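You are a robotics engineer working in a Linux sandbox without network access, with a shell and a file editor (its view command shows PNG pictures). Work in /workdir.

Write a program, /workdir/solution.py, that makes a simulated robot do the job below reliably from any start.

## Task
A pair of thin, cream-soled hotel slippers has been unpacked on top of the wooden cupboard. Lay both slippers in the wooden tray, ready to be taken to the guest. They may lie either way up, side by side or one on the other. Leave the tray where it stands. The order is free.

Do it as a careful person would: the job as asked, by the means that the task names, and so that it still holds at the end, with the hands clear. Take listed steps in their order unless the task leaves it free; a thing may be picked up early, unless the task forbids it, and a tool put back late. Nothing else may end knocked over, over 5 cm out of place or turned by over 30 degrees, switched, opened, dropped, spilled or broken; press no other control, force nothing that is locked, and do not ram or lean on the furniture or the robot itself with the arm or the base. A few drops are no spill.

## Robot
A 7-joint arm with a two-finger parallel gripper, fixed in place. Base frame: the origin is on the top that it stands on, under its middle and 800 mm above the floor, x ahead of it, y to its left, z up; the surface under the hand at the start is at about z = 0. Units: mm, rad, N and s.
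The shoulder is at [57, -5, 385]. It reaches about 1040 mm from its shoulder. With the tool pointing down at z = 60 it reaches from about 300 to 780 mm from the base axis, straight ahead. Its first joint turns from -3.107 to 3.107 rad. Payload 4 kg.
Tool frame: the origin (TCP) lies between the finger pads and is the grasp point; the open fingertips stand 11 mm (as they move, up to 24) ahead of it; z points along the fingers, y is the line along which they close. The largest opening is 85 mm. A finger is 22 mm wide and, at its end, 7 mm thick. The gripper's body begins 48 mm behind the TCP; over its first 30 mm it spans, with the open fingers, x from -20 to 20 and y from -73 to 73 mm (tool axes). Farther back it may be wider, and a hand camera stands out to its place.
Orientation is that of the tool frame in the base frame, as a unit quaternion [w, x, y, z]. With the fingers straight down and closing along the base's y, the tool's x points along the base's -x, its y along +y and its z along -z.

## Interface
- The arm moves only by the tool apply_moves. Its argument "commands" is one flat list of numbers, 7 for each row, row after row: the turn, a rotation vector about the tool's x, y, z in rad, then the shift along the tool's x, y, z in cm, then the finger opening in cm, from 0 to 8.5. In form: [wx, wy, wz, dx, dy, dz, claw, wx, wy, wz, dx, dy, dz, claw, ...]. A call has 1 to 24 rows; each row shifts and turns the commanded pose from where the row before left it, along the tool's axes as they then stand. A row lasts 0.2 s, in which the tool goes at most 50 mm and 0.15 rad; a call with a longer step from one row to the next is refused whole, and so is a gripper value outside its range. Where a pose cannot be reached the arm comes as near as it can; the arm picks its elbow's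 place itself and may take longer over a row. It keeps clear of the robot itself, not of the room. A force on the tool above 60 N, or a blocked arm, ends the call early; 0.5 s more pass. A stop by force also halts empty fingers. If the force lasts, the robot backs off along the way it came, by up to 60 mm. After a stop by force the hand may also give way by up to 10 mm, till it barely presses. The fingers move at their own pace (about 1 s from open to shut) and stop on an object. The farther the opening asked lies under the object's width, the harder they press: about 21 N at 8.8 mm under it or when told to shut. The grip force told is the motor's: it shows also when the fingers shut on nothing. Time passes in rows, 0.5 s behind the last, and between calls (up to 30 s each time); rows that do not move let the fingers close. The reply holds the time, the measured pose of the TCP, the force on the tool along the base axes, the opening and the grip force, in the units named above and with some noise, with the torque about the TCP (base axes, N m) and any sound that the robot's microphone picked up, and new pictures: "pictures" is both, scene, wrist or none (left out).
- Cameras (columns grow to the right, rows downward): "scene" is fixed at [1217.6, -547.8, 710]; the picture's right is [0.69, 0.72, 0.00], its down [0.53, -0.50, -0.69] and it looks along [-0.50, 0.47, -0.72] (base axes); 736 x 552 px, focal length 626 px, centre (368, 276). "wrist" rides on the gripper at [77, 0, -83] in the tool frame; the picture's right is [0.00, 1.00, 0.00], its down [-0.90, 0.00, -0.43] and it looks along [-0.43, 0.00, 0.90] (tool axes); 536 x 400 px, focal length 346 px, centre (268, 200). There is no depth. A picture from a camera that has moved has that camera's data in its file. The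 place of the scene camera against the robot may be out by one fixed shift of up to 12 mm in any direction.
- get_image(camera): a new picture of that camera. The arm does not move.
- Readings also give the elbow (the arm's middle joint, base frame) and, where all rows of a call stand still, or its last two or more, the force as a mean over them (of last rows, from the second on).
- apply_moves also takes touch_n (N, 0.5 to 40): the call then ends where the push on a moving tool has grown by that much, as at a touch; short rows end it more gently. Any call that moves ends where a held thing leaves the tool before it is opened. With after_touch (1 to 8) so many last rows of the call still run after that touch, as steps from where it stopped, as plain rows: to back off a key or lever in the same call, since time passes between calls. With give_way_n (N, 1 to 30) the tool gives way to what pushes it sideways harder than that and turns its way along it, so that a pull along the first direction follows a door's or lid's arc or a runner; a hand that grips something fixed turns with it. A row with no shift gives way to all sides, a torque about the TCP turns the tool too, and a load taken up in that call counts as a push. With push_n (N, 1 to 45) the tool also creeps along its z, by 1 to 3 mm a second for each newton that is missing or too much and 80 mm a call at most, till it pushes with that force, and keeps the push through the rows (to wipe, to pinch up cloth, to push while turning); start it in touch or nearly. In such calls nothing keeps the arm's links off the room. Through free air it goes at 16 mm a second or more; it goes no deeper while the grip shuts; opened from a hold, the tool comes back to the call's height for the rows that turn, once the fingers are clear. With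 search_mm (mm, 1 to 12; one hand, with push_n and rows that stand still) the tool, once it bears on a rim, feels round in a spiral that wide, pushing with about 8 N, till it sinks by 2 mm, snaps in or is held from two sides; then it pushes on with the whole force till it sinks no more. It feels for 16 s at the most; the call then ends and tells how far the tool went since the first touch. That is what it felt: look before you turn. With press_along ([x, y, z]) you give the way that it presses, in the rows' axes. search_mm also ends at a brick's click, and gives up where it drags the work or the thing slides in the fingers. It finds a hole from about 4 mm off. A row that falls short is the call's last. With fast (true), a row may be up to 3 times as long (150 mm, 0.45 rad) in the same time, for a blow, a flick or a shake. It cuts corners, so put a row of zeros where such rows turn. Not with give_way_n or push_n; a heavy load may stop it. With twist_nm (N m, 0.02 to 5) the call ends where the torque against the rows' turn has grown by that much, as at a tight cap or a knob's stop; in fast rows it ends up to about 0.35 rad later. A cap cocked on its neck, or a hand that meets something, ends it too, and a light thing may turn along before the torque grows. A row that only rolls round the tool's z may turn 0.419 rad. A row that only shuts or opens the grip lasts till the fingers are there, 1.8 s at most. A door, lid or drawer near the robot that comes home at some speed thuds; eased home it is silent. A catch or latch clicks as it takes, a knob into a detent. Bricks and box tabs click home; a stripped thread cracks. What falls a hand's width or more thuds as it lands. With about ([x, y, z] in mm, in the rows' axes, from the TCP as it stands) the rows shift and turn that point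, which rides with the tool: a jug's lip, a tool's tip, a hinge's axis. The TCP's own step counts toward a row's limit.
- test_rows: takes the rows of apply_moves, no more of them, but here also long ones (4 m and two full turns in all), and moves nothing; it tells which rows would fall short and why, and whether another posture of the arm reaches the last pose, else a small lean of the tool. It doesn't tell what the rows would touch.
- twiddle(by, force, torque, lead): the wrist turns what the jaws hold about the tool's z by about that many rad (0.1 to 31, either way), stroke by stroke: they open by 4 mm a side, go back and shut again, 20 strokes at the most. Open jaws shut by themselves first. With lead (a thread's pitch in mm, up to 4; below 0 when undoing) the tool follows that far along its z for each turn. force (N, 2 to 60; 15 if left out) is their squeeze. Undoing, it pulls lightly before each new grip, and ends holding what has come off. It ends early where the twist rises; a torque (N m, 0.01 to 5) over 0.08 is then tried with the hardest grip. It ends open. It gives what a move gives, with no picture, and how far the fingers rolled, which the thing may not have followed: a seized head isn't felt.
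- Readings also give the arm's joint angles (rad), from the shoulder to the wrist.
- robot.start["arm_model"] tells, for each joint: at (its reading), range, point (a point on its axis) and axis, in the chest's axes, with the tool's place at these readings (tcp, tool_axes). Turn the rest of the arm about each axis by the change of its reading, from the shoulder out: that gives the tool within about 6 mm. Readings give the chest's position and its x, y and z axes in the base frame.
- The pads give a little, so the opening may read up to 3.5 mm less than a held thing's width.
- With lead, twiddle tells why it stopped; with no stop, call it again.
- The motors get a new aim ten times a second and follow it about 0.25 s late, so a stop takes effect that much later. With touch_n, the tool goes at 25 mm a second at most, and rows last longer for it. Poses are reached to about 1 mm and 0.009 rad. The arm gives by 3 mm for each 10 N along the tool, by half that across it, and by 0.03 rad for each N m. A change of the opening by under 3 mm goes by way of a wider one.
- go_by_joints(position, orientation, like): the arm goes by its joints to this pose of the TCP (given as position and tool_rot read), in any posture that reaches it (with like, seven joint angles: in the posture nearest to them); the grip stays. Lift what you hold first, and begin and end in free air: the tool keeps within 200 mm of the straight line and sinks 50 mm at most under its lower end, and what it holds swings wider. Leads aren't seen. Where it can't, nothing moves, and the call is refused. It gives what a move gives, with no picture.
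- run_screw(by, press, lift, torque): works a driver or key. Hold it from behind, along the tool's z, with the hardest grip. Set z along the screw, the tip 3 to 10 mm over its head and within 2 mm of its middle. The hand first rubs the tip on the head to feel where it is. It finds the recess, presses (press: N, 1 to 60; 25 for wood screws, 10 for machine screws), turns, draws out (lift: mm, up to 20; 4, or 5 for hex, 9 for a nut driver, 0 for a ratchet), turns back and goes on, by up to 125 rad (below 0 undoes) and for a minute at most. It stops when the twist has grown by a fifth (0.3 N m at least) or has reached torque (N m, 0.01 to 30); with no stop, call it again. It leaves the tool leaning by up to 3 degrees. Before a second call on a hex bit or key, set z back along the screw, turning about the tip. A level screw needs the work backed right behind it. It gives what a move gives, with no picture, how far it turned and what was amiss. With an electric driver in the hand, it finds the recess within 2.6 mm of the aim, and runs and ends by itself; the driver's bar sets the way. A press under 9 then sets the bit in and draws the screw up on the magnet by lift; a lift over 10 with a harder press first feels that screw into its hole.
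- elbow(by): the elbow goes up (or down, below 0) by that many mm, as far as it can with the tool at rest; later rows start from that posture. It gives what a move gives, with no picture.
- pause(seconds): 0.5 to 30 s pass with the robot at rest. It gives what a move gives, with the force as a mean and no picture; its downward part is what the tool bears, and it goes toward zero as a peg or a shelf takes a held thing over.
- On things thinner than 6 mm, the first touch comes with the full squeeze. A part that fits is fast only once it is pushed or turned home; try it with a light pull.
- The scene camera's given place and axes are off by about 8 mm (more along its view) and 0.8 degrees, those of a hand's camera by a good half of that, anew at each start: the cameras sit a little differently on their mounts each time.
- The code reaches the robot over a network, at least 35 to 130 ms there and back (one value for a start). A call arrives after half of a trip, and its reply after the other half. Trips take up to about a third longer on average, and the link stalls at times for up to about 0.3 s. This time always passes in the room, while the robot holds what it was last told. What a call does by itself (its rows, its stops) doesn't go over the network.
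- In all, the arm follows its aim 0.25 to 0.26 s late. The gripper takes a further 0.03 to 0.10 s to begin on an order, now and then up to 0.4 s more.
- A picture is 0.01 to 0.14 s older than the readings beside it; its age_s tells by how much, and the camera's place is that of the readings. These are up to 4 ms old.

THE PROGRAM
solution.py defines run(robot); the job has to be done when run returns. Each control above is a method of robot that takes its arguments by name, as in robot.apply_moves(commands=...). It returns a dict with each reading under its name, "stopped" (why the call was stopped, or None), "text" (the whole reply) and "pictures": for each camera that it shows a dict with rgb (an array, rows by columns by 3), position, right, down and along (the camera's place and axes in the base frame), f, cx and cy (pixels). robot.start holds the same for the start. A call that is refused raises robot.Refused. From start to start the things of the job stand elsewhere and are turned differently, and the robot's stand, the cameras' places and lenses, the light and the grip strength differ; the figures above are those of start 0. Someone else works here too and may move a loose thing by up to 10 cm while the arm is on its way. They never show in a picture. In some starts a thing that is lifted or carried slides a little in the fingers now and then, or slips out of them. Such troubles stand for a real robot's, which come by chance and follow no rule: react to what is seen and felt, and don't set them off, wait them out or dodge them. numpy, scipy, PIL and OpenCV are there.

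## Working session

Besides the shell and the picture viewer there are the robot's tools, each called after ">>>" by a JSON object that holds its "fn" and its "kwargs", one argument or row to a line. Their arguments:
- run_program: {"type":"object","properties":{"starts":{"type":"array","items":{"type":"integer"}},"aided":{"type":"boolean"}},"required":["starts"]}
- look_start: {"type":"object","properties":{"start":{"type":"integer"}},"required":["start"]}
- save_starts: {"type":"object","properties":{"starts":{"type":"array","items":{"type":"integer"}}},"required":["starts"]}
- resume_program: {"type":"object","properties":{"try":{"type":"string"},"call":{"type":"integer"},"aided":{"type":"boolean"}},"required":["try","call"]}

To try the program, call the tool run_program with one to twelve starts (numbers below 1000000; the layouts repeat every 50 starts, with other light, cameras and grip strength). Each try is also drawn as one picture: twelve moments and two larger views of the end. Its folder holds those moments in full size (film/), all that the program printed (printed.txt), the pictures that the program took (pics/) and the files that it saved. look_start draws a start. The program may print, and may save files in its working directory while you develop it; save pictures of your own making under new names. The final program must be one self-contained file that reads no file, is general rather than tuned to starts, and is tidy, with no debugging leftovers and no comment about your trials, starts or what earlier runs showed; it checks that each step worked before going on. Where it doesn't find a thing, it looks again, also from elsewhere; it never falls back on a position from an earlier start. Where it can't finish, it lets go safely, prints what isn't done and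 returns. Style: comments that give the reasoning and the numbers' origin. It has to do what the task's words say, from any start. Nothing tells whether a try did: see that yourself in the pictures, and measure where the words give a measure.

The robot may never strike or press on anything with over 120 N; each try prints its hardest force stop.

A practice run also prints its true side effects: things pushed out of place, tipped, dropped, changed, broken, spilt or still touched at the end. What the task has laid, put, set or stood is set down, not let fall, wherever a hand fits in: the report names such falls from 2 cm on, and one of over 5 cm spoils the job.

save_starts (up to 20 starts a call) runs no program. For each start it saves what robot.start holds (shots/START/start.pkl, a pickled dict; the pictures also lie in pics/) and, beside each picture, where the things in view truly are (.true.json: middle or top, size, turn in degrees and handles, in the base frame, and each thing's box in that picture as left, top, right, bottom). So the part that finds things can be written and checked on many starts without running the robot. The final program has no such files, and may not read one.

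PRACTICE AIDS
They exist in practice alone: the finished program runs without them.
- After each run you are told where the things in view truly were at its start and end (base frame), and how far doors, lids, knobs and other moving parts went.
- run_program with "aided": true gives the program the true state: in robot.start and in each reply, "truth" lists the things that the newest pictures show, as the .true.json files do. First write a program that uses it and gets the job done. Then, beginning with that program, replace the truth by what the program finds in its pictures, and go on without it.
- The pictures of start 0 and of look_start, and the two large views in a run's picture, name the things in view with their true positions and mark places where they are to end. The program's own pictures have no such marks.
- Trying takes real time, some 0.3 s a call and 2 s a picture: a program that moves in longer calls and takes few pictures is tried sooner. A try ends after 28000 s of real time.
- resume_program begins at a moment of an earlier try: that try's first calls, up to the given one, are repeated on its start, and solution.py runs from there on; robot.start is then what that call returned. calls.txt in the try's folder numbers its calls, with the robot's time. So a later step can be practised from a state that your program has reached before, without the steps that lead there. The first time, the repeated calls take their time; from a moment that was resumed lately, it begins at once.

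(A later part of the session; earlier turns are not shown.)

```bash
cd /workdir && cat src/p4.py src/p5.py src/dbg.py
```

```text
# ---------------------------------------------------------------- moving

class Setback(Exception):
    """A step did not go as planned; the job goes on from a fresh look."""


class OutOfReach(Setback):
    """A step was given up before anything moved."""


class Arm:
    """Moves the hand through poses and checks that it gets there."""

    def __init__(self, robot):
        self.robot, self.reply, self.opening = robot, robot.start, OPEN
        # The last joint tells which way round the hand is wound.
        self.aim = self.measured(bearing(np.array(self.reply["position"])) + self.reply["joint angles"][6])

    def measured(self, near):
        return pose_of(self.reply["position"], tool_axes(self.reply), near)

    def take_stock(self):
        """In free air: count on from where the hand is, so that the next move makes up for what it is off."""
        self.aim = self.measured(self.aim[3])

    def steps(self, poses, stride, turn):
        """The poses after each row on the way through these; a pose given twice is a row at rest."""
        result, here = [], self.aim
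        for pose in poses:
            change = pose - here
            count = int(max(length(change[:3]) / stride, length(change[3:]) / turn)) + 1
            result += list(np.linspace(here, pose, count + 1)[1:])
            here = pose
        return result

    def rows(self, steps):
        poses = np.array([self.aim, *steps])
        axes = Rotation.from_matrix(rotation(poses))
        back = axes[:-1].inv()
        return np.c_[(back * axes[1:]).as_rotvec(), back.apply(np.diff(poses[:, :3], axis=0)) / 10,
                     np.full(len(steps), self.opening / 10)].ravel().tolist()

    def can(self, poses):
        """Whether the robot finds that it can follow these poses without meeting itself or a limit."""
        steps = self.steps(poses, 400, 0.9)
        return len(steps) > 24 or not self.robot.test_rows(commands=self.rows(steps)).get("would fall short")

    def go(self, *poses, stride=46.0, turn=0.14, holding=False, **options):
        """Returns whether a touch ended the move early; any other early end is a Setback."""
        steps = self.steps(poses, stride, turn)
        while steps:
            now, steps = steps[:24], steps[24:]
            self.reply = self.robot.apply_moves(commands=self.rows(now), **options)
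            before, self.aim = self.aim, now[-1]
            trace_move(self, holding)
            stopped = self.reply["stopped"] or ""
            if stopped or "out of reach" in self.reply["text"]:
                "as much as was" in stopped or trace("   stop:", stopped or self.reply["text"][self.reply["text"].find("out of reach"):][:150])
                self.aim = self.measured((before[3] + now[-1][3]) / 2)
                if "as much as was asked" in stopped:
                    return True
                if "left the tool" not in stopped or holding:
                    raise Setback(stopped or "a pose was out of reach")
                # Fingertips that leave a sole count as losing it. Nothing is amiss: go on from the nearest row.
                nearest = np.argmin([length((step - self.aim) * [1, 1, 1, 100, 100, 100]) for step in now])
                steps = self.steps([now[min(nearest + 1, len(now) - 1)]], stride, turn) + now[nearest + 2:] + steps
        if holding and not self.holds():
            raise Setback("the slipper slipped out")
        return False

    def grip(self, opening):
        self.opening = opening
        self.reply = self.robot.apply_moves(commands=self.rows([self.aim]))

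    def holds(self):
        """Empty fingers reach the opening asked for, and then press with nothing."""
        return self.opening + 2 < self.reply["finger_gap"] and self.reply["grip_force"] > 6

    def straighten(self):
        """Bring the elbow back on top if it has swung aside, where the room's wall may be."""
        if abs(self.reply["joint angles"][2]) > 0.3:
            self.reply = self.robot.elbow(by=150)
            self.take_stock()


def view_pose(spot, height):
    """The pose that shows a spot from this height, a little above the picture's middle, clear of the fingers."""
    turn = bearing(spot)
    for lean in np.radians(np.arange(0, 50, 2.5)):
        pose = np.r_[spot + unit(turn) * height * np.tan(np.radians(20.5) - lean), height, turn, lean * unit(turn)]
        pose[:3] -= rotation(pose) @ [77, 0, -83]
        if stretch(pose) < 680:
            break
    return pose


# ---------------------------------------------------------------- the job

class Job:
    def __init__(self, robot):
        self.robot, self.arm = robot, Arm(robot)
        self.shift, self.white = np.zeros(3), None
        self.cupboard = self.tray = None
        self.in_tray = 0
        self.failed, self.just_slid = [], False

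    # ---- getting about

    def open_space(self, pose, margin=135.0):
        """A pose nearby where the hand can turn right round: clear of the stand, the column and the wall."""
        pose = raised(pose, CLEAR)
        pose[:2] += unit(bearing(pose)) * max(300 - length(pose[:2] - SHOULDER[:2]), 0)
        pose[:2] -= self.cupboard.across * self.cupboard.wall_side * max(margin - self.cupboard.wall_gap(pose), 0)
        return leaned_into_reach(pose)

    def route(self, target, margin=135.0):
        here = self.arm.aim
        way = [leaned_into_reach(raised(here, HOVER))]
        if length(target[:2] - here[:2]) > 60 or abs(target[3] - here[3]) > 0.4:
            way += [self.open_space(here, margin), self.open_space(target, margin)]
        return way + [target]

    def travel(self, target, then=(), margin=135.0):
        """Go there over everything, but only if the poses that are to follow can be reached too."""
        if not self.arm.can(self.route(target, margin) + list(then)):
            raise OutOfReach("the arm can't get there")
        self.arm.go(*self.route(target, margin), target)
        self.arm.straighten()
        self.arm.take_stock()

    # ---- looking

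    def picture(self, camera):
        reply = self.robot.get_image(camera=camera)
        return {**self.arm.reply, **reply}

    def look(self):
        return View(self.picture("wrist"), "wrist", self.shift, self.white)

    def look_at(self, spot, height, margin=135.0):
        self.arm.go(*self.route(view_pose(spot, height), margin))
        self.arm.straighten()
        self.arm.go(view_pose(spot, height), view_pose(spot, height))
        self.arm.take_stock()
        return self.picture("wrist")

    def view_of(self, spot, height):
        return View(self.look_at(spot, height), "wrist", self.shift, self.white)

    def get_bearings(self):
        """Find the cupboard and the tray: roughly with the fixed camera, then from above with the hand's."""
        start = self.robot.start
        scene = View(start, "scene")
        self.cupboard = Cupboard([scene], heading(scene.eye - scene.axes[2] * scene.eye[2] / scene.axes[2, 2]))
        self.tray = find_tray(self.cupboard, [scene])
        # That camera places the wall only to some 40 mm, so the first moves keep well off it.
        spots = [(self.cupboard.along * 355, 435), (self.cupboard.along * 750 if self.tray is None else self.tray[:2], 520)]
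        replies = [self.look_at(spot, height, margin=190) for spot, height in spots]
        self.shift = camera_shift([View(reply, "wrist") for reply in replies])
        self.white = View(replies[0], "wrist", self.shift).white
        views = [View(reply, "wrist", self.shift, self.white) for reply in replies]
        self.cupboard = Cupboard(views, self.cupboard.angle)
        return views

    def overview(self):
        spots = [(self.cupboard.spot(355), 435), (self.tray[:2], 520)]
        spots.sort(key=lambda spot: length(spot[0] - self.arm.aim[:2]))
        return [self.view_of(*spot) for spot in spots]

    def survey(self, views):
        """The layout in these pictures; where something is missing, more are taken along the cupboard."""
        for distance in (600, 850, 1050, 420, None):
            tray = find_tray(self.cupboard, views)
            if tray is not None:
                self.tray, crossing = tray, rim_crossing(views, tray)
                if crossing is not None:
                    views = [self.view_of(crossing.mean(0), 400)] + views
                outside, inside, perched = find_slippers(self.cupboard, views, tray)
                # One slipper may hide the other in the tray.
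                astray = len(outside + perched)
                self.in_tray = min(max(len(inside), self.in_tray if inside else 0), 2 - astray)
                if astray + self.in_tray == 2 or distance is None:
                    trace_layout(self, views, tray, outside, inside, perched)
                    return Layout(self.cupboard, tray, outside, inside, perched)
            if distance:
                views = views + [self.view_of(self.cupboard.spot(distance), 470)]
        return None

    def look_closely(self, layout, lie, height=0):
        """The slipper's state in a picture from just over it; a Setback if it no longer lies as surveyed."""
        view = self.look()
        image = slipper_evidence(self.cupboard, view, layout.tray, "anywhere" if len(lie) == 6 else "outside")
        others = [state_of(other) for other in layout.others(lie)] + [state_of(other, FLOOR) for other in layout.inside]
        state = fit_slipper([view], without([view], [image], others), [state_of(lie)], (2, 2, 0, height, 0, 0))
        sole = view.sample(image, sole_at(np.vstack([OUTLINE * 0.85, OUTLINE * 0.4]), state))
        trace("   close", state[:2] - lie[:2], "z %.0f sole %.0f/%.0f" % (state[3], sole.sum(), np.abs(sole).sum()))
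        if length(state[:2] - lie[:2]) > 30 or sole.sum() < max(0.7 * np.abs(sole).sum(), 3):
            raise Setback("the slipper is not where it was")
        return view, state

    def tray_from_afar(self):
        return find_tray(self.cupboard, [View(self.picture("scene"), "scene")])

    # ---- picking up and laying down

    def pick_and_lay(self, layout, lie, hold, grasp):
        afar = self.tray_from_afar()
        lie, grasp = self.pick(layout, lie, grasp)
        trail = [grasp]
        try:
            there = self.lift(lie, hold, trail)
            for _ in range(3):
                place = layout.place(hold, self.arm.aim)
                if place is None:
                    raise Setback("there is no way into the tray")
                _, goal, pose = place
                self.carry(hold, there, goal, pose, trail)
                there, now = goal, self.tray_from_afar()
                if afar is None or now is None:
                    break
                # The fixed camera tells well enough by how much someone has moved the tray meanwhile.
                change = np.r_[now[:2] - afar[:2], wrap(2 * (now[2] - afar[2])) / 2]
                trace("   tray change", change * [1, 1, 57])
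                if length(change * [1, 1, 200]) < 18:
                    break
                afar, self.tray = now, layout.tray + change
                layout = Layout(self.cupboard, self.tray, [], [other + change for other in layout.inside], [])
            self.toe_height(goal)
        except Setback:
            if self.arm.holds():
                # Heel first, a hanging toe trails harmlessly over everything.
                self.arm.go(*trail[:0:-1], stride=22, turn=0.1, holding=True)
                self.set_down(layout, lie, grasp)
            raise
        self.arm.go(leaned_into_reach(raised(pose, HOVER + 20)), stride=15, holding=True)
        self.set_down(layout, goal, pose)
        self.in_tray += 1

    def pick(self, layout, lie, pose):
        """Returns the slipper's lie as it was found from close by, and the pose in which it is held."""
        arm, surveyed = self.arm, state_of(lie)
        forward, _, normal = sole_axes(surveyed)
        entry = shifted(pose, -WEDGE * forward)
        self.travel(shifted(entry, 88 * normal), then=[entry, pose])
        _, state = self.look_closely(layout, lie, height=2)
        # A flat slipper is held from the top itself, unless its heel stands up past the middle of the pads.
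        rise = state[3] - surveyed[3]
        pose = moved(pose, state[:2] - lie[:2], rise if len(lie) == 6 else max(rise - 20, 0))
        entry = shifted(pose, -WEDGE * forward)
        if len(lie) == 6:
            entry, pose = (moved(on, up=min(layout.sunk(on, lie), 10)) for on in (entry, pose))
        arm.go(shifted(entry, 88 * normal))
        # The pads of a tilted hand reach up to 8 mm deeper.
        over = shifted(entry, (22 if len(lie) == 6 else 14) * normal)
        if arm.go(shifted(over, 2 * normal), touch_n=6):
            raise Setback("the hand met something over the heel")
        arm.take_stock()
        arm.go(over, over)
        # The arm may stop 4 mm short, and a hold that shallow lets the toe swing down: so feel for the top.
        touched = arm.go(shifted(entry, -6 * normal), stride=2.6, touch_n=4)
        trace("   down", arm.measured(arm.aim[3])[:3] - entry[:3], arm.reply["contact_force"], touched)
        if (arm.reply["position"] - entry[:3]) @ normal > 6:
            raise Setback("a finger came down on the slipper")
        # Sliding up the heel's taper centres the slipper between the fingers.
        arm.go(shifted(pose, normal), shifted(pose, -normal), stride=5)
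        arm.grip(SQUEEZE)
        trace("   gap", arm.reply["finger_gap"], arm.reply["grip_force"], arm.reply["contact_force"])
        if not arm.holds():
            raise Setback("the fingers did not catch the heel")
        return state[:3], pose

    def toe_height(self, lie):
        """How high the held slipper's toe hangs, as the hand's camera sees it."""
        view = self.look()
        state = fit_held(view, view.tcp + 8 * view.tool[:, 2], lie[2])
        height = state[3] + HALF_LENGTH * np.sin(state[4])
        trace("   toe %.0f slope %.0f behind %.0f" % (height, np.degrees(state[4]), length(np.r_[state[:2], state[3]] - view.tcp - 8 * view.tool[:, 2])))
        return height

    def carrying(self, lies, hold, turns):
        """Poses that carry a slipper over these lies, tipped up by the 12 degrees that its toe sags."""
        forward = unit(lies[..., 2])
        poses = on_tips(lies[..., :2] + HEEL_HOLD * forward, turns, (hold[0] + np.radians(12)) * forward, OPEN, 0)
        poses[..., 2] = CARRY
        return off_the_wall(self.cupboard, poses)

    def lift(self, lie, hold, trail):
        """Up to carrying height; a toe under the stand's plate is drawn out before it leaves the top."""
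        arm, grasp = self.arm, trail[0]
        arm.go(moved(grasp, up=22), stride=6, holding=True)
        away = unit(heading(lie[:2] - np.clip(lie[:2], PLATE_LOW[:2], PLATE_HIGH[:2])))
        away *= max(20 - plate_gap(laid(OUTLINE[OUTLINE[:, 0] > 0], lie)).min(), 0)
        lie = lie + np.r_[away, 0]
        low = raised(arm.aim, HOVER - 20)
        way = [*leaned_into_reach([low, moved(low, away)]), self.carrying(lie, hold, grasp[3])]
        arm.go(*way, stride=15, turn=0.06, holding=True)
        trail += way
        # It has to clear the tray's handles, and sags by some 25 mm more than its visible part tells.
        if self.toe_height(lie) < HANDLE + 40:
            raise Setback("the slipper has swung down between the fingers")
        return lie

    def carry(self, hold, lie, goal, pose, trail):
        """The slipper turns about its own middle, over the middle of the top, so a slip leaves it up here."""
        arm = self.arm
        turn = pose[3] - arm.aim[3]
        way = [lie, np.r_[goal[:2], lie[2] + turn]]
        if abs(turn) > 0.5:
            way[1:1] = [np.r_[self.cupboard.spot(430), lie[2] + share * turn] for share in (0.1, 0.9)]
        lies = np.vstack([np.linspace(a, b, int(max(length(b[:2] - a[:2]) / 30, abs(b[2] - a[2]) / 0.13)) + 2)[1:]
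                          for a, b in zip(way, way[1:])])
        poses = self.carrying(lies, hold, arm.aim[3] + lies[:, 2] - lie[2])
        # The tray slides at 3 N, so near it a toe that sinks on the way must stop the hand at less.
        near = np.logical_or.accumulate(tray_gap(self.tray, laid(OUTLINE[OUTLINE[:, 0] > 0], lies)).min(-1) < 30)
        try:
            arm.go(*poses[~near], stride=25, turn=0.1, holding=True)
            if arm.go(*poses[near], touch_n=2.5, holding=True):
                raise Setback("the slipper brushed against something")
        finally:
            trail += list(poses[:np.argmin(length((poses - arm.aim) * [1, 1, 1, 100, 0, 0]))])
        arm.take_stock()

    def set_down(self, layout, lie, pose):
        """Lower the heel till it is borne, open, and make sure that the slipper stays behind."""
        arm = self.arm
        # The shut fingertips stand 4 mm farther out than the open ones that the pose is for.
        touched = arm.go(moved(pose, up=6), stride=5, touch_n=3, holding=True)
        trace("   laid", arm.measured(arm.aim[3])[:3] - pose[:3], touched, arm.reply["contact_force"], arm.reply["finger_gap"])
        if touched and arm.reply["position"][2] > pose[2] + 30:
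            # The toe has landed and has to slide on a little.
            touched = arm.go(moved(pose, up=6), stride=5, touch_n=5, holding=True)
            trace("   laid", arm.measured(arm.aim[3])[:3] - pose[:3], touched, arm.reply["contact_force"], arm.reply["finger_gap"])
        if touched:
            arm.go(moved(arm.aim, up=2))
        for distance in (14, 30, 60, 14):
            low = arm.aim
            arm.grip(OPEN)
            trace("   open", arm.reply["finger_gap"], arm.reply["grip_force"])
            # Backing toward the heel's narrow end frees a slipper that is wedged between the open fingers,
            # at the latest when that end meets the tray's wall.
            backs = np.linspace(low, moved(low, -distance * unit(lie[2]), 2), 8)
            back = backs[np.logical_and.accumulate(layout.room(backs, OPEN) > 3)[1:].sum()]
            arm.go(back, moved(back, up=28), stride=7)
            arm.grip(SQUEEZE)
            if not arm.holds():
                break
            trace("   still held", arm.reply["finger_gap"], arm.reply["grip_force"])
            self.look()
            arm.go(back, low, stride=5, touch_n=3)
        arm.grip(OPEN)

    # ---- sliding

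    def press(self, pose, force):
        """Down onto the sole, then on by what the arm gives under that force (2.3 N a mm).

        Returns the height, against the planned pose, at which the fingertips touch.
        """
        arm = self.arm
        if not arm.go(moved(pose, up=14), touch_n=4):
            arm.take_stock()
            arm.go(moved(pose, up=-9), stride=2, touch_n=4)
        level = arm.reply["position"][2] - pose[2]
        trace("   press level %.1f" % level, arm.reply["contact_force"])
        if not -8.5 < level < 14:
            raise Setback("the fingertips did not find the sole")
        arm.go(moved(pose, up=level - force / 2.3))
        return level

    def slide(self, layout, lie, poses):
        arm = self.arm
        self.travel(leaned_into_reach(moved(poses[0], up=80)), then=poses[::2])
        self.look_closely(layout, lie)
        arm.grip(TIPS)
        level = self.press(poses[0], 9)
        arm.go(*[moved(pose, up=level - 9 / 2.3) for pose in poses], stride=9, turn=0.07)
        trace("   slid", arm.reply["contact_force"], arm.measured(arm.aim[3])[:3] - arm.aim[:3])
        arm.go(moved(poses[-1], up=level + 30), stride=8)

    def pull(self, layout, lie, stop, strokes):
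        arm = self.arm
        out = -unit(stop[3])
        # From here the camera looks straight down the tray's wall, whatever height that is lifted to.
        self.travel(leaned_into_reach(raised(moved(stop, 40 * out), HOVER + 30)), then=[raised(stop, HOVER), *strokes[0]])
        view, _ = self.look_closely(layout, lie)
        tray = fit_tray([view], layout.tray, layout.tray_lift, (2, 2, 0))
        change = tray[:2] - layout.tray[:2]
        trace("   tray close", change)
        if length(change) > 18:
            raise Setback("the tray is not where it was")
        arm.grip(TIPS)
        arm.go(leaned_into_reach(raised(moved(strokes[0][0], change + 5 * out), HOVER + 10)))
        level = None
        for start, end in strokes:
            start, end = moved(start, change), moved(end, change)
            if level is None:
                level = self.press(moved(start, 3 * out), 0)
            # At 16 N the fingers' hold on the sole is well over the pinch; the arm gives 8 mm sideways.
            arm.go(moved(start, out, level), moved(start, out, level - 7), moved(end, 8 * out, level - 7), stride=6)
            trace("   pulled", arm.reply["contact_force"], arm.measured(arm.aim[3])[:3] - arm.aim[:3])
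            arm.go(moved(end, 4 * out, level + 7), stride=5)
            arm.go(moved(start, -4 * out, level + 7), moved(start, -4 * out, level + 7), stride=5)
            trace("   back", arm.reply["contact_force"])
            arm.go(moved(start, 2 * out, level + 7))
        arm.go(moved(arm.aim, 6 * out))

    # ---- deciding

    def options(self, layout):
        """What can be done next, as (step, slipper, details, the pose that tells it from others), most direct first."""
        def slides(lies, spare, limit=np.inf):
            found = [(cost, lie, poses) for lie in lies for cost, poses in layout.slides(lie, spare, limit)]
            return [(self.slide, lie, (poses,), poses[-1]) for _, lie, poses in sorted(found, key=first)]

        for state in layout.perched:
            for _, hold, pose in layout.perched_picks(state):
                yield self.pick_and_lay, state, (hold, pose), pose
            for _, poses in layout.perched_slides(state):
                yield self.slide, state, (poses,), poses[0]
        # The pictures leave 6 mm of doubt about whether the tray stands on a slipper.
        free = [lie for lie in layout.outside if layout.under_tray(lie) < -6]
        caught = [lie for lie in layout.outside if layout.under_tray(lie) >= -6]
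        picks = sorted(((cost, lie, hold, pose) for lie in layout.outside
                        for cost, hold, pose in layout.picks(lie, layout.others(lie))), key=first)
        if picks and not self.just_slid:
            yield from slides([lie for lie in free if lie is picks[0][1]], 8, picks[0][0] - 15)
        for _, lie, hold, pose in picks:
            yield self.pick_and_lay, lie, (hold, pose), pose
        yield from slides(free, 8)
        pulls = [(*option, lie) for lie in caught for option in layout.pulls(lie)]
        for _, stop, strokes, lie in sorted(pulls, key=first)[:12]:
            yield self.pull, lie, (stop, strokes), stop
        yield from slides(free, 2)
        yield from slides([lie for lie in caught if layout.under_tray(lie) < 3], 2)

    def advance(self, layout):
        """Do the first step that the arm can reach and that has not failed twice; False if there is none."""
        for step, lie, details, pose in self.options(layout):
            if sum(length((pose - old) * [1, 1, 1, 100, 200, 200]) < 20 for old in self.failed) >= 2:
                continue
            trace(step.__name__, lie * [1, 1, 57.3, 1, 57.3, 57.3][:len(lie)], pose * [1, 1, 1, 57.3, 57.3, 57.3])
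            self.just_slid = step == self.slide
            try:
                step(layout, lie, *details)
            except OutOfReach:
                trace("   out of reach")
                continue
            except Setback as setback:
                print(f"Trying again: {setback}.")
                trace("SETBACK", setback)
                self.failed.append(pose)
            return True
        return False

    def withdraw(self):
        arm = self.arm
        if arm.opening == SQUEEZE:
            if arm.holds():
                arm.go(np.r_[arm.aim[:2], 15, arm.aim[3:]], stride=5, touch_n=3)
            arm.grip(OPEN)
        arm.go(leaned_into_reach(raised(arm.aim, HOVER + 10)), stride=25)
        arm.take_stock()
        if arm.opening != OPEN:
            arm.grip(OPEN)

    def run(self):
        layout, mishaps = None, 0
        for _ in range(24):
            try:
                self.withdraw()
                layout = None
                layout = self.survey(self.get_bearings() if self.white is None or self.tray is None else self.overview())
                if layout is None or not layout.outside + layout.perched or not self.advance(layout):
                    break
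            except (Setback, self.robot.Refused) as setback:
                print(f"Setback: {setback}")
                mishaps += 1
                if mishaps > 5:
                    break
        if layout is None:
            print("Not done: the tray was not found.")
        elif layout.outside + layout.perched:
            print(f"Not done: {len(layout.outside + layout.perched)} slipper(s) not yet in the tray.")
        elif self.in_tray < 2:
            print(f"Not done: {2 - self.in_tray} slipper(s) not found.")
        else:
            print("Both slippers lie in the tray.")


def run(robot):
    Job(robot).run()


np.set_printoptions(precision=1, suppress=True, linewidth=200)
LOG = []
def trace(*a):
    with open('trace.txt', 'a') as f: print(*a, file=f)
CUP = []
def trace_move(arm, holding):
    r = arm.reply
    holding and trace("      h", r["finger_gap"], r["grip_force"])
    for w in ("sound", "thud", "click", "heard"):
        if w in r["text"]: trace("      SOUND", r["text"][max(r["text"].find(w) - 40, 0):][:140].replace("\n", "|")); break
    if CUP and CUP[0].wall_gap(np.array(r["elbow"])) < 75:
        trace("      ELBOW %.0f nominal %.0f" % (CUP[0].wall_gap(np.array(r["elbow"])), CUP[0].wall_gap(elbow_spot(arm.aim))), np.array(r["joint angles"]), 't', r['t'])
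def trace_layout(job, views, tray, outside, inside, perched):
    f = lambda l: '(%.0f %.0f %.0f)' % (l[0], l[1], np.degrees(wrap(l[2])))
    CUP[:] = [job.cupboard]
    trace('t %.0f q' % job.arm.reply['t'], np.array(job.arm.reply['joint angles']), 'tray', f(tray), 'out', *map(f, outside), 'in', *map(f, inside), *['perched %s' % (p * [1, 1, 57.3, 1, 57.3, 57.3]) for p in perched])
    LOG.append(0)
    ims = []
    for v in views[:2]:
        im = np.uint8(255 * (v.rgb / 255) ** .7).copy()
        cv2.polylines(im, [cv2.convexHull(np.int32(v.project(tray_body(tray))))], True, (255, 255, 0), 1)
        for S, z in ((outside, 10.5), (inside, 19.5)):
            for s in S:
                cv2.polylines(im, [np.int32(v.project(at_height(laid(SOLE, s), z)) * 16)], True, (255, 0, 255), 1, shift=4)
        for p in perched: cv2.polylines(im, [np.int32(v.project(sole_at(SOLE, p)) * 16)], True, (255, 0, 0), 1, shift=4)
        ims.append(im)
    cv2.imwrite('s%02d.jpg' % len(LOG), np.hstack(ims)[:, :, ::-1])
```

```bash
cd /workdir && cat src/p3.py
```

```text
# ---------------------------------------------------------------- the hand and its reach

OPEN, TIPS = 85.0, 40.0         # openings: round a heel, and with both fingertips on a sole
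SQUEEZE = 65.0                  # presses a heel with 20 to 26 N; with less it swings down, with 35 N it buckles
HEEL_HOLD = -101.0              # the fingers' place along a slipper, where it has just become 85 mm wide
WEDGE = 22.0                    # they come down this much nearer the heel's end, where it is narrower
HOVER, CLEAR, CARRY = 100.0, 135.0, 180.0   # heights: over the tray, over the stand, and with a toe hanging 70 mm down
# Leaning toward the heel brings a heel close to the base within reach, and still holds well.
HOLDS = list(itertools.product(np.radians([0, -8, -15, -22, -28]), (0.0, np.pi)))
# Where on a sole the fingertips may press, from its middle toward the toe and to the left.
SPOTS = np.array([(0, 0), (40, 0), (-40, 0), (85, 0), (-85, 0), (40, 34), (40, -34)])
STROKE = 22.0                   # how far one pull takes a slipper that the tray stands on


def rotation(pose):
    """The tool's axes for a pose, or for each in an array of poses."""
    flat = pose.reshape(-1, 6)
    lean = Rotation.from_rotvec(flat[:, [5, 4, 3]] * [1, -1, 0]).as_matrix()
    turn = Rotation.from_rotvec(flat[:, 3:4] * [0, 0, 1]).as_matrix()
    return (lean @ turn * [1, -1, -1]).reshape(pose.shape[:-1] + (3, 3))


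def pose_of(position, axes, near):
    """The pose with these tool axes, its heading taken round to within half a turn of `near`."""
    sideways = length(axes[:2, 2])
    lean = axes[:2, 2] / max(sideways, 1e-9) * np.arctan2(sideways, -axes[2, 2])
    upright = Rotation.from_rotvec([-lean[1], lean[0], 0]).apply(axes[:, 0])
    return np.r_[position, near + wrap(heading(upright) - near), lean]


def bearing(points):
    return heading(points[..., :2] - SHOULDER[:2])


def to_wrist(pose):
    return pose[..., :3] - WRIST_BACK * rotation(pose)[..., 2] - SHOULDER


def stretch(pose):
    """From the shoulder to the wrist; the elbow's range allows 244 to 735 mm."""
    return length(to_wrist(pose))


def elbow_spot(pose):
    """Where the elbow is, seen from above, if it stays on top. Close to the base it stands out beyond the wrist."""
    wrist = to_wrist(pose)
    span = length(wrist)
    bend = np.arccos(np.clip((UPPER_ARM ** 2 + span ** 2 - FOREARM ** 2) / (2 * UPPER_ARM * span), -1, 1))
    return SHOULDER[:2] + UPPER_ARM * np.cos(bend + np.arcsin(wrist[..., 2] / span))[..., None] * unit(heading(wrist))


def in_reach(pose):
    return np.abs(stretch(pose) - 484) < 231


def leaned_into_reach(poses):
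    """The poses with as little lean toward or away from the base added as brings them within reach."""
    poses = np.array(poses, float)
    for _ in range(30):
        distance = stretch(poses)
        step = 1.0 * (distance > 712) - (distance < 256)
        if not step.any():
            break
        poses[..., 4:] += np.radians(1.5) * step[..., None] * unit(bearing(poses))
    return poses


def raised(pose, z):
    return np.r_[pose[:2], max(pose[2], z), pose[3:]]


def moved(pose, shift=(0, 0), up=0.0):
    return pose + np.r_[shift, up, 0, 0, 0]


def shifted(pose, shift):
    return pose + np.r_[shift, 0, 0, 0]


def on_tips(spot, turn, lean, gap, z):
    """The pose with the middle of the fingertips over a spot and their lowest corner at height z."""
    pose = np.concatenate([at_height(spot, 0), np.asarray(turn)[..., None], lean], -1)
    axes = rotation(pose)
    pose[..., :3] -= tip_ahead(gap) * axes[..., 2]
    pose[..., 2] += z + np.abs(axes[..., 2, :2]) @ [10, gap / 2 + 5]
    return pose


def hand_points(gap):
    """Points on the fingers, body, wrist and cameras in the tool frame, from the data and from pictures."""
    tip, knuckle = tip_ahead(gap), 52 + gap / 4
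    parts = [grid((-x, 0, x), (-outer, -inner, inner, outer), (z,)) for z, x, inner, outer in
             np.linspace((tip, 11, gap / 2, gap / 2 + 7), (-30, 15, gap / 2, knuckle - 8), 5)]
    parts.append(grid((-20, 0, 20), np.linspace(-knuckle, knuckle, 9), (-48, -78)))
    parts += [at_height(46 * unit(np.arange(8) * np.pi / 4), z) for z in (-85, -150, -230, -310)]
    parts.append(grid((55, 70, 85, 100), (-18, 18), (-66, -102)))
    parts.append(grid((82,), (-46, 0, 46), (-115, -160)))
    parts.append(grid((-58,), (-25, 0, 25), (-70, -115)))
    return np.vstack(parts)


HANDS = {gap: hand_points(gap) for gap in (OPEN, TIPS)}


def hand_at(pose, gap):
    return pose[..., None, :3] + HANDS[gap] @ np.swapaxes(rotation(pose), -1, -2)


def wall_room(cupboard, pose, points):
    """The hand's and the elbow's distance from the room's wall, less margins: the elbow is 90 mm thick and may stray."""
    return np.minimum(cupboard.wall_gap(points).min(-1) - 5, cupboard.wall_gap(elbow_spot(pose)) - 70)


def off_the_wall(cupboard, poses):
    """The poses within reach, and shifted as far as it takes to pass the room's wall."""
    poses = leaned_into_reach(poses)
    lack = np.maximum(8 - wall_room(cupboard, poses, hand_at(poses, OPEN)), 0)
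    poses[..., :2] -= lack[..., None] * cupboard.wall_side * cupboard.across
    return leaned_into_reach(poses)


def finger_spots(pose, gap):
    """The corners of both fingertips."""
    corners = grid((-11, 11), (-gap / 2 - 7, -gap / 2, gap / 2, gap / 2 + 7), (tip_ahead(gap),))
    return pose[..., None, :3] + corners @ np.swapaxes(rotation(pose), -1, -2)


# ---------------------------------------------------------------- planning

class Layout:
    """Where things are, and what the hand can do among them."""

    def __init__(self, cupboard, tray, outside, inside, perched):
        self.cupboard, self.tray = cupboard, tray
        self.outside, self.inside, self.perched = outside, inside, perched
        self.tray_lift = THICKNESS if any(self.under_tray(lie) > 0 for lie in outside) else 0.0
        self.known_places = {}

    def under_tray(self, lie):
        """How deep a slipper reaches under the tray; below zero, its distance from the tray."""
        corners = sole_gap(lie, laid(CORNERS * TRAY_OUT, self.tray)).min()
        return -min(tray_gap(self.tray, laid(OUTLINE, lie)).min(), corners)

    def others(self, lie):
        return [other for other in self.outside + self.perched if other is not lie]

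    def tray_room(self, points):
        over = points[..., 2] - rim_height(self.tray, points) - self.tray_lift
        return np.maximum(rim_gap(self.tray, points), over).min(-1)

    def fixed_room(self, pose, points):
        """The least distance from the stand and the room's wall, less a margin."""
        foot = np.maximum(length(points[..., :2]) - FOOT_RADIUS, points[..., 2] - 45)
        column = length(points[..., :2] - SHOULDER[:2]) - COLUMN_RADIUS - 20
        stand = np.minimum.reduce([foot - 8, column, plate_gap(points) - 12]).min(-1)
        return np.minimum(stand, wall_room(self.cupboard, pose, points))

    def room(self, pose, gap):
        points = hand_at(pose, gap)
        return np.minimum(self.tray_room(points), self.fixed_room(pose, points))

    def sunk(self, pose, lie):
        """How deep the open fingertips would stand in whatever lies under this slipper."""
        tips = finger_spots(pose, OPEN)
        flat = [other for other in self.outside + self.inside if other is not lie]
        return max((ground_height(self.tray, tips, flat) - tips[:, 2]).max(), 0)

    def wound(self, pose):
        """The pose's heading taken round the way that the last joint can go.

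        Near that joint's limit the arm helps with its elbow, which swings to the side against
        the turn. So the hand turns far only the way that takes the elbow off the room's wall.
        """
        side, pose = self.cupboard.wall_side, pose.copy()
        pose[..., 3] = bearing(pose) + side * (wrap(side * (pose[..., 3] - bearing(pose)) - 0.65) + 0.65)
        return pose

    @staticmethod
    def twist_cost(pose):
        return 25 * np.maximum(np.abs(pose[..., 3] - bearing(pose)) - 2.0, 0)

    def hold_pose(self, lie, hold, z=0.0):
        """The hand round a slipper's heel. A hold is (lean toward the toe, camera's side from the toe)."""
        forward = unit(lie[..., 2])
        lean = np.asarray(hold[0])[..., None] * forward
        return self.wound(on_tips(lie[..., :2] + HEEL_HOLD * forward, lie[..., 2] + hold[1], lean, OPEN, z))

    def place(self, hold, start=None):
        """The best (cost, lie, pose) in which to lay down a slipper held so, or None."""
        if hold not in self.known_places:
            self.known_places[hold] = self.places(hold)
        cost, lies, poses = self.known_places[hold]
        if not len(cost):
            return None
        if start is not None:
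            cost = cost + 5 * np.abs(poses[:, 3] - start[3]) + 0.02 * length(lies[:, :2] - start[:2])
        best = np.argmin(cost)
        return cost[best], lies[best], poses[best]

    def places(self, hold):
        lies = np.c_[laid(IN_TRAY[:, :2], self.tray), IN_TRAY[:, 2] + self.tray[2]]
        level = self.hold_pose(lies, hold, FLOOR)
        lean = leaned_into_reach(level)[:, 4:]
        poses = on_tips(lies[:, :2] + HEEL_HOLD * unit(lies[:, 2]), level[:, 3], lean, OPEN, FLOOR)
        # Leaning for reach tips the slipper, and what is tipped up falls when let go:
        # 25 degrees leave its middle some 25 mm over the floor. It may not be tipped toe down.
        tipped = lean - level[:, 4:]
        toe_up = np.degrees((tipped * unit(lies[:, 2])).sum(-1))
        tipped = np.degrees(length(tipped))
        keep = (tipped < 28) & (toe_up > -4) & (stretch(poses) < 718)
        lies, poses, tipped, margin = lies[keep], poses[keep], tipped[keep], IN_TRAY[keep, 3]
        if not len(lies):
            return [], lies, poses
        # Where the knuckles would meet the rim, the hand stops a little higher.
        higher = np.clip(7 - self.room(poses, OPEN), 0, 8)
        poses[:, 2] += higher
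        room = self.room(poses, OPEN)
        cost = (tipped + 2.5 * np.maximum(tipped - 12, 0) + 1.5 * np.maximum(32 - margin, 0)
                + np.maximum(20 - room, 0) + 2 * higher + self.twist_cost(poses))
        for other in self.inside:
            cost = cost + 25 * (sole_gap(other, laid(OUTLINE * 0.8, lies)) < 0).mean(-1)
        return cost[room > 6], lies[room > 6], poses[room > 6]

    def picks(self, lie, others, spare=0.0):
        """The ways to take up a flat slipper and lay it in the tray, as (cost, hold, pose), best first."""
        outline = laid(OUTLINE, lie)
        heel = outline[OUTLINE[:, 0] < -60]
        lanes = laid(grid(np.linspace(HEEL_HOLD - WEDGE - 11, HEEL_HOLD + 11, 4), (-50, 0, 50)), lie)
        if (self.under_tray(lie) > 6 or plate_gap(heel).min() < 4 + spare
                or self.cupboard.edge_gap(lie[:2] + HEEL_HOLD * unit(lie[2])) < spare - 15
                or any(sole_gap(other, lanes).min() < 3 + spare for other in others)):
            return []
        poses = self.hold_pose(np.tile(lie, (len(HOLDS), 1)), np.array(HOLDS).T)
        ways = np.stack([poses] + [moved(poses, -WEDGE * unit(lie[2]), up) for up in (0, 40, 88)], 1)
        usable = (np.abs(stretch(ways) - 484) < 230 - spare).all(-1)
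        usable[usable] = self.room(ways[usable], OPEN).min(-1) > 3 + spare
        return self.priced(itertools.compress(zip(HOLDS, poses), usable))

    def perched_picks(self, state):
        """The same for a slipper on the rim: the hand is tilted with it, and reaches past its underside if it can."""
        forward, left, normal = sole_axes(state)
        underside = sole_at(np.array([[HEEL_HOLD, 0]]), state)[0] - THICKNESS * normal
        found = []
        for lean, side in HOLDS:
            y, z = -np.cos(side) * left, np.sin(lean) * forward - np.cos(lean) * normal
            for depth in (8, 5, 2, -1, -3):
                pose = self.wound(pose_of(underside - depth * normal - tip_ahead(OPEN) * z, np.c_[np.cross(y, z), y, z], 0))
                entry = shifted(pose, -WEDGE * forward)
                ways = np.array([pose] + [shifted(entry, up * normal) for up in (0, 40, 88)])
                if (self.sunk(pose, state) < 1 and self.sunk(entry, state) < 8
                        and in_reach(ways).all() and self.room(ways, OPEN).min() > 1):
                    found.append(((lean, side), pose))
                    break
        return self.priced(found)

    def priced(self, grasps):
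        found = []
        for hold, pose in grasps:
            place = self.place(hold, pose)
            if place:
                found.append((place[0] + self.twist_cost(pose) - 0.6 * np.degrees(hold[0]), hold, pose))
        return sorted(found, key=first)

    def pressing(self, spots, turns, z):
        """Poses with both fingertips on a sole, leaning about the line between them as reach and wall call for."""
        leans = np.radians([0, 5, -5, 10, -10, 15, -15, 20, -20, 25, -25, 30, -30])
        tried = on_tips(np.repeat(spots[:, None], len(leans), 1), np.repeat(turns[:, None], len(leans), 1),
                        leans[:, None] * unit(turns)[:, None], TIPS, z)
        usable = in_reach(tried) & in_reach(tried + [0, 0, 50, 0, 0, 0])
        usable &= (self.cupboard.wall_gap(elbow_spot(tried)) > 76) & (self.cupboard.wall_gap(SHOULDER + to_wrist(tried)) > 80)
        return tried[np.arange(len(spots)), np.argmax(usable, 1)]

    def slipper_room(self, lies):
        """How far slippers that lie so are from the stand's foot and the wall, and from tipping off the edge."""
        outlines = laid(OUTLINE, lies)
        return np.minimum.reduce([length(outlines).min(-1) - FOOT_RADIUS, self.cupboard.wall_gap(outlines).min(-1) + 5,
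                                  self.cupboard.edge_gap(lies) - 45, self.cupboard.edge_gap(outlines).min(-1) + 75])

    def slide_poses(self, states, others, spots=SPOTS, turns=np.arange(4) * np.pi / 2):
        """The best (cost, poses) for two fingertips that take a slipper through these states, or None."""
        found = []
        for spot, turn in itertools.product(spots, turns):
            # Near the sole's edge there is room for both tips only one behind the other.
            if spot[1] and abs(np.cos(turn)) > 0.5:
                continue
            way = sole_at(spot[None], states)[:, 0]
            poses = self.pressing(way[:, :2], states[:, 2] + turn, way[:, 2:])
            middle = poses[len(poses) // 2]
            poses[:, 3] += self.wound(middle)[3] - middle[3]
            tips = finger_spots(poses, TIPS)
            if (not in_reach(poses).all() or np.abs(self.wound(poses)[:, 3] - poses[:, 3]).max() > 1
                    or np.abs(np.diff(poses[:, 4:], axis=0)).max() > 0.3 or self.cupboard.edge_gap(tips).min() < 5
                    or any(sole_gap(other, tips[0]).min() < 0 for other in others)
                    or self.room(np.vstack([poses, raised(poses[0], 70), raised(poses[-1], 70)]), TIPS).min() < 5):
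                continue
            found.append((np.abs(spot) @ [0.1, 0.3] + 60 * length(poses[:, 4:]).max() + self.twist_cost(poses).max(), poses))
        return min(found, key=first, default=None)

    def paths(self, lie):
        """Straight slides from this lie, with or without a turn, and what each costs."""
        changes = np.vstack([grid(np.arange(-150, 211, 30), np.arange(-150, 151, 30), np.arange(-180, 181, 15)),
                             grid(np.arange(-45, 46, 15), np.arange(-45, 46, 15), np.arange(-22.5, 23, 7.5))])
        changes[:, 2] *= np.pi / 180
        changes[:, :2] = turned(changes[:, :2], self.cupboard.angle)
        cost = 15 + 0.1 * length(changes[:, :2]) + 12 * np.abs(changes[:, 2])
        return lie[:3] + changes[:, None] * np.linspace(0, 1, 11)[:, None], cost

    def slides(self, lie, spare, limit=np.inf):
        """Slides that leave a slipper ready to be picked up, as (cost with the pick, poses), best first."""
        others = self.others(lie)
        paths, cost = self.paths(lie)
        outlines = laid(OUTLINE, paths)
        # On the way it may come no nearer to anything than it is, unless there is room to spare.
        room = np.minimum(self.slipper_room(paths), tray_gap(self.tray, outlines).min(-1))
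        keep = (room.min(-1) > min(room[0, 0] - 1, 8)) & (room[:, -1] > 8)
        cost += 0.3 * np.maximum(30 - room[:, -1], 0)
        for other in others:
            cost += 3 * np.maximum(-sole_gap(other, outlines[:, 1:]).min(-1), 0).mean(-1)
        least = min((place[0] for place in map(self.place, HOLDS) if place), default=np.inf)
        found = []
        for index in np.flatnonzero(keep)[np.argsort(cost[keep])][:400]:
            if cost[index] + least >= limit:
                break
            picks = self.picks(paths[index, -1], others, spare)
            if picks and cost[index] + picks[0][0] < limit:
                way = self.slide_poses(np.array([state_of(on) for on in paths[index]]), others)
                if way and cost[index] + picks[0][0] + way[0] < limit:
                    found.insert(0, (cost[index] + picks[0][0] + way[0], way[1]))
                    limit = found[0][0] - 5
        return found

    def perched_slides(self, state):
        """Slides that take a slipper down off the rim, to the side where its low end is, best first."""
        paths, cost = self.paths(state)
        ends = paths[:, -1]
        room = np.minimum(rim_gap(self.tray, laid(OUTLINE, ends)).min(-1), self.slipper_room(ends))
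        cost += np.maximum(25 - room, 0)
        # The fingertips press on the low half, if they can side by side along a level line.
        spots = SPOTS[SPOTS @ state[4:] < 5]
        turns = np.array([0, np.pi]) + np.pi / 2 * (abs(state[5]) > 2 * abs(state[4]))
        found = []
        for index in np.flatnonzero(room > 6)[np.argsort(cost[room > 6])][:300]:
            states = at_rest(self.tray, paths[index], self.outside + self.inside)
            # Where the model rises a little, it would push the other slipper; where it rises much, a wall.
            rise = np.maximum(np.diff(states[:, 3]), 0).sum()
            way = rise < 7 and (self.slide_poses(states, [], spots, turns)
                                or self.slide_poses(states, [], spots, turns + np.pi / 2))
            if way:
                found.append((cost[index] + 8 * rise + way[0], way[1]))
                if len(found) > 20:
                    break
        return sorted(found, key=first)

    def pulls(self, lie):
        """Ways to inch a slipper out from under the tray, as (cost, stop, strokes), best first.

        The fingertips press beside the tray's wall and pull; the tray comes along. They lift and
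        go back to `stop`, which puts the tray back, while the slipper stays. Each stroke is a
        pair of poses; it may also swing the free end round the held one, past the stand's foot.
        """
        body = laid(np.vstack([OUTLINE * scale for scale in (1, 0.6, 0.2)]), lie)
        depth = tray_gap(self.tray, body)
        pinch = body[depth <= max(depth.min(), 0)].mean(0)
        found = []
        for direction, aside in itertools.product(self.tray[2] + np.radians(np.arange(0, 360, 15)), range(-48, 49, 8)):
            out = unit(direction)
            if out @ (lie[:2] - pinch) < 0.3 * length(lie[:2] - pinch):
                continue
            spots = pinch + aside * unit(direction + np.pi / 2) + np.arange(160, -10, -1.0)[:, None] * out
            spots = spots[np.abs(tray_gap(self.tray, spots) - 20) < 25]
            if not len(spots):
                continue
            poses = self.wound(self.pressing(spots, np.full(len(spots), direction + np.pi), THICKNESS + 6))
            stop = poses[np.argmax(self.tray_room(hand_at(poses, TIPS)) < 0)]
            spot = finger_spots(stop, TIPS).mean(0)[:2]
            # A push that meets the wall askew would slide along it.
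            square = (tray_gap(self.tray, spot + out) - tray_gap(self.tray, spot))
            if square < 0.8 or sole_gap(lie, finger_spots(stop, TIPS)).max() > 4:
                continue
            for swing in np.radians([0, 4, -4, 8, -8, 12, -12]):
                option = self.strokes(lie, pinch, spot + 3 * out, stop[3], swing)
                if option:
                    found.append((option[0] + 0.4 * abs(aside) + 60 * (1 - square), stop, option[1]))
        return sorted(found, key=first)

    def strokes(self, lie, pinch, spot, turn, swing):
        others, pull = self.others(lie), -STROKE * unit(turn)
        poses = self.pressing(np.array([spot, pinch + pull + turned(spot - pinch, swing)]), np.array([turn, turn + swing]), THICKNESS)
        spots = finger_spots(poses, TIPS)
        if (not in_reach(poses).all() or self.fixed_room(poses, hand_at(poses, TIPS)).min() < 0
                or self.cupboard.edge_gap(spots).min() < 0 or any(sole_gap(other, spots[0]).min() < 0 for other in others)):
            return None
        cost, usable = self.twist_cost(poses[0]), 0
        for count in range(10):
            if sole_gap(lie, spots[0]).max() <= 4 and usable == count:
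                usable += 1
            lie = np.r_[pinch + pull + turned(lie[:2] - pinch, swing), lie[2] + swing]
            cost += 8 + 20 * abs(swing) + 1.5 * max(8 - self.slipper_room(lie), 0) + 6 * (usable <= count)
            cost += sum(0.5 * max(-sole_gap(other, laid(OUTLINE, lie)).min(), 0) for other in others)
            if self.under_tray(lie) < -12:
                return (cost, [poses] * min(usable, 3)) if usable else None
        return None


def lies_in_tray():
    """Lies in the tray's own frame that fit between its walls, each with its margin."""
    lies = grid(np.arange(-120, 121, 12), np.arange(-60, 61, 10), np.radians(np.arange(0, 360, 7.5)))
    margin = -box_gap(laid(OUTLINE, lies), TRAY_IN).max(-1)
    return np.c_[lies, margin][margin > 11]


IN_TRAY = lies_in_tray()
```

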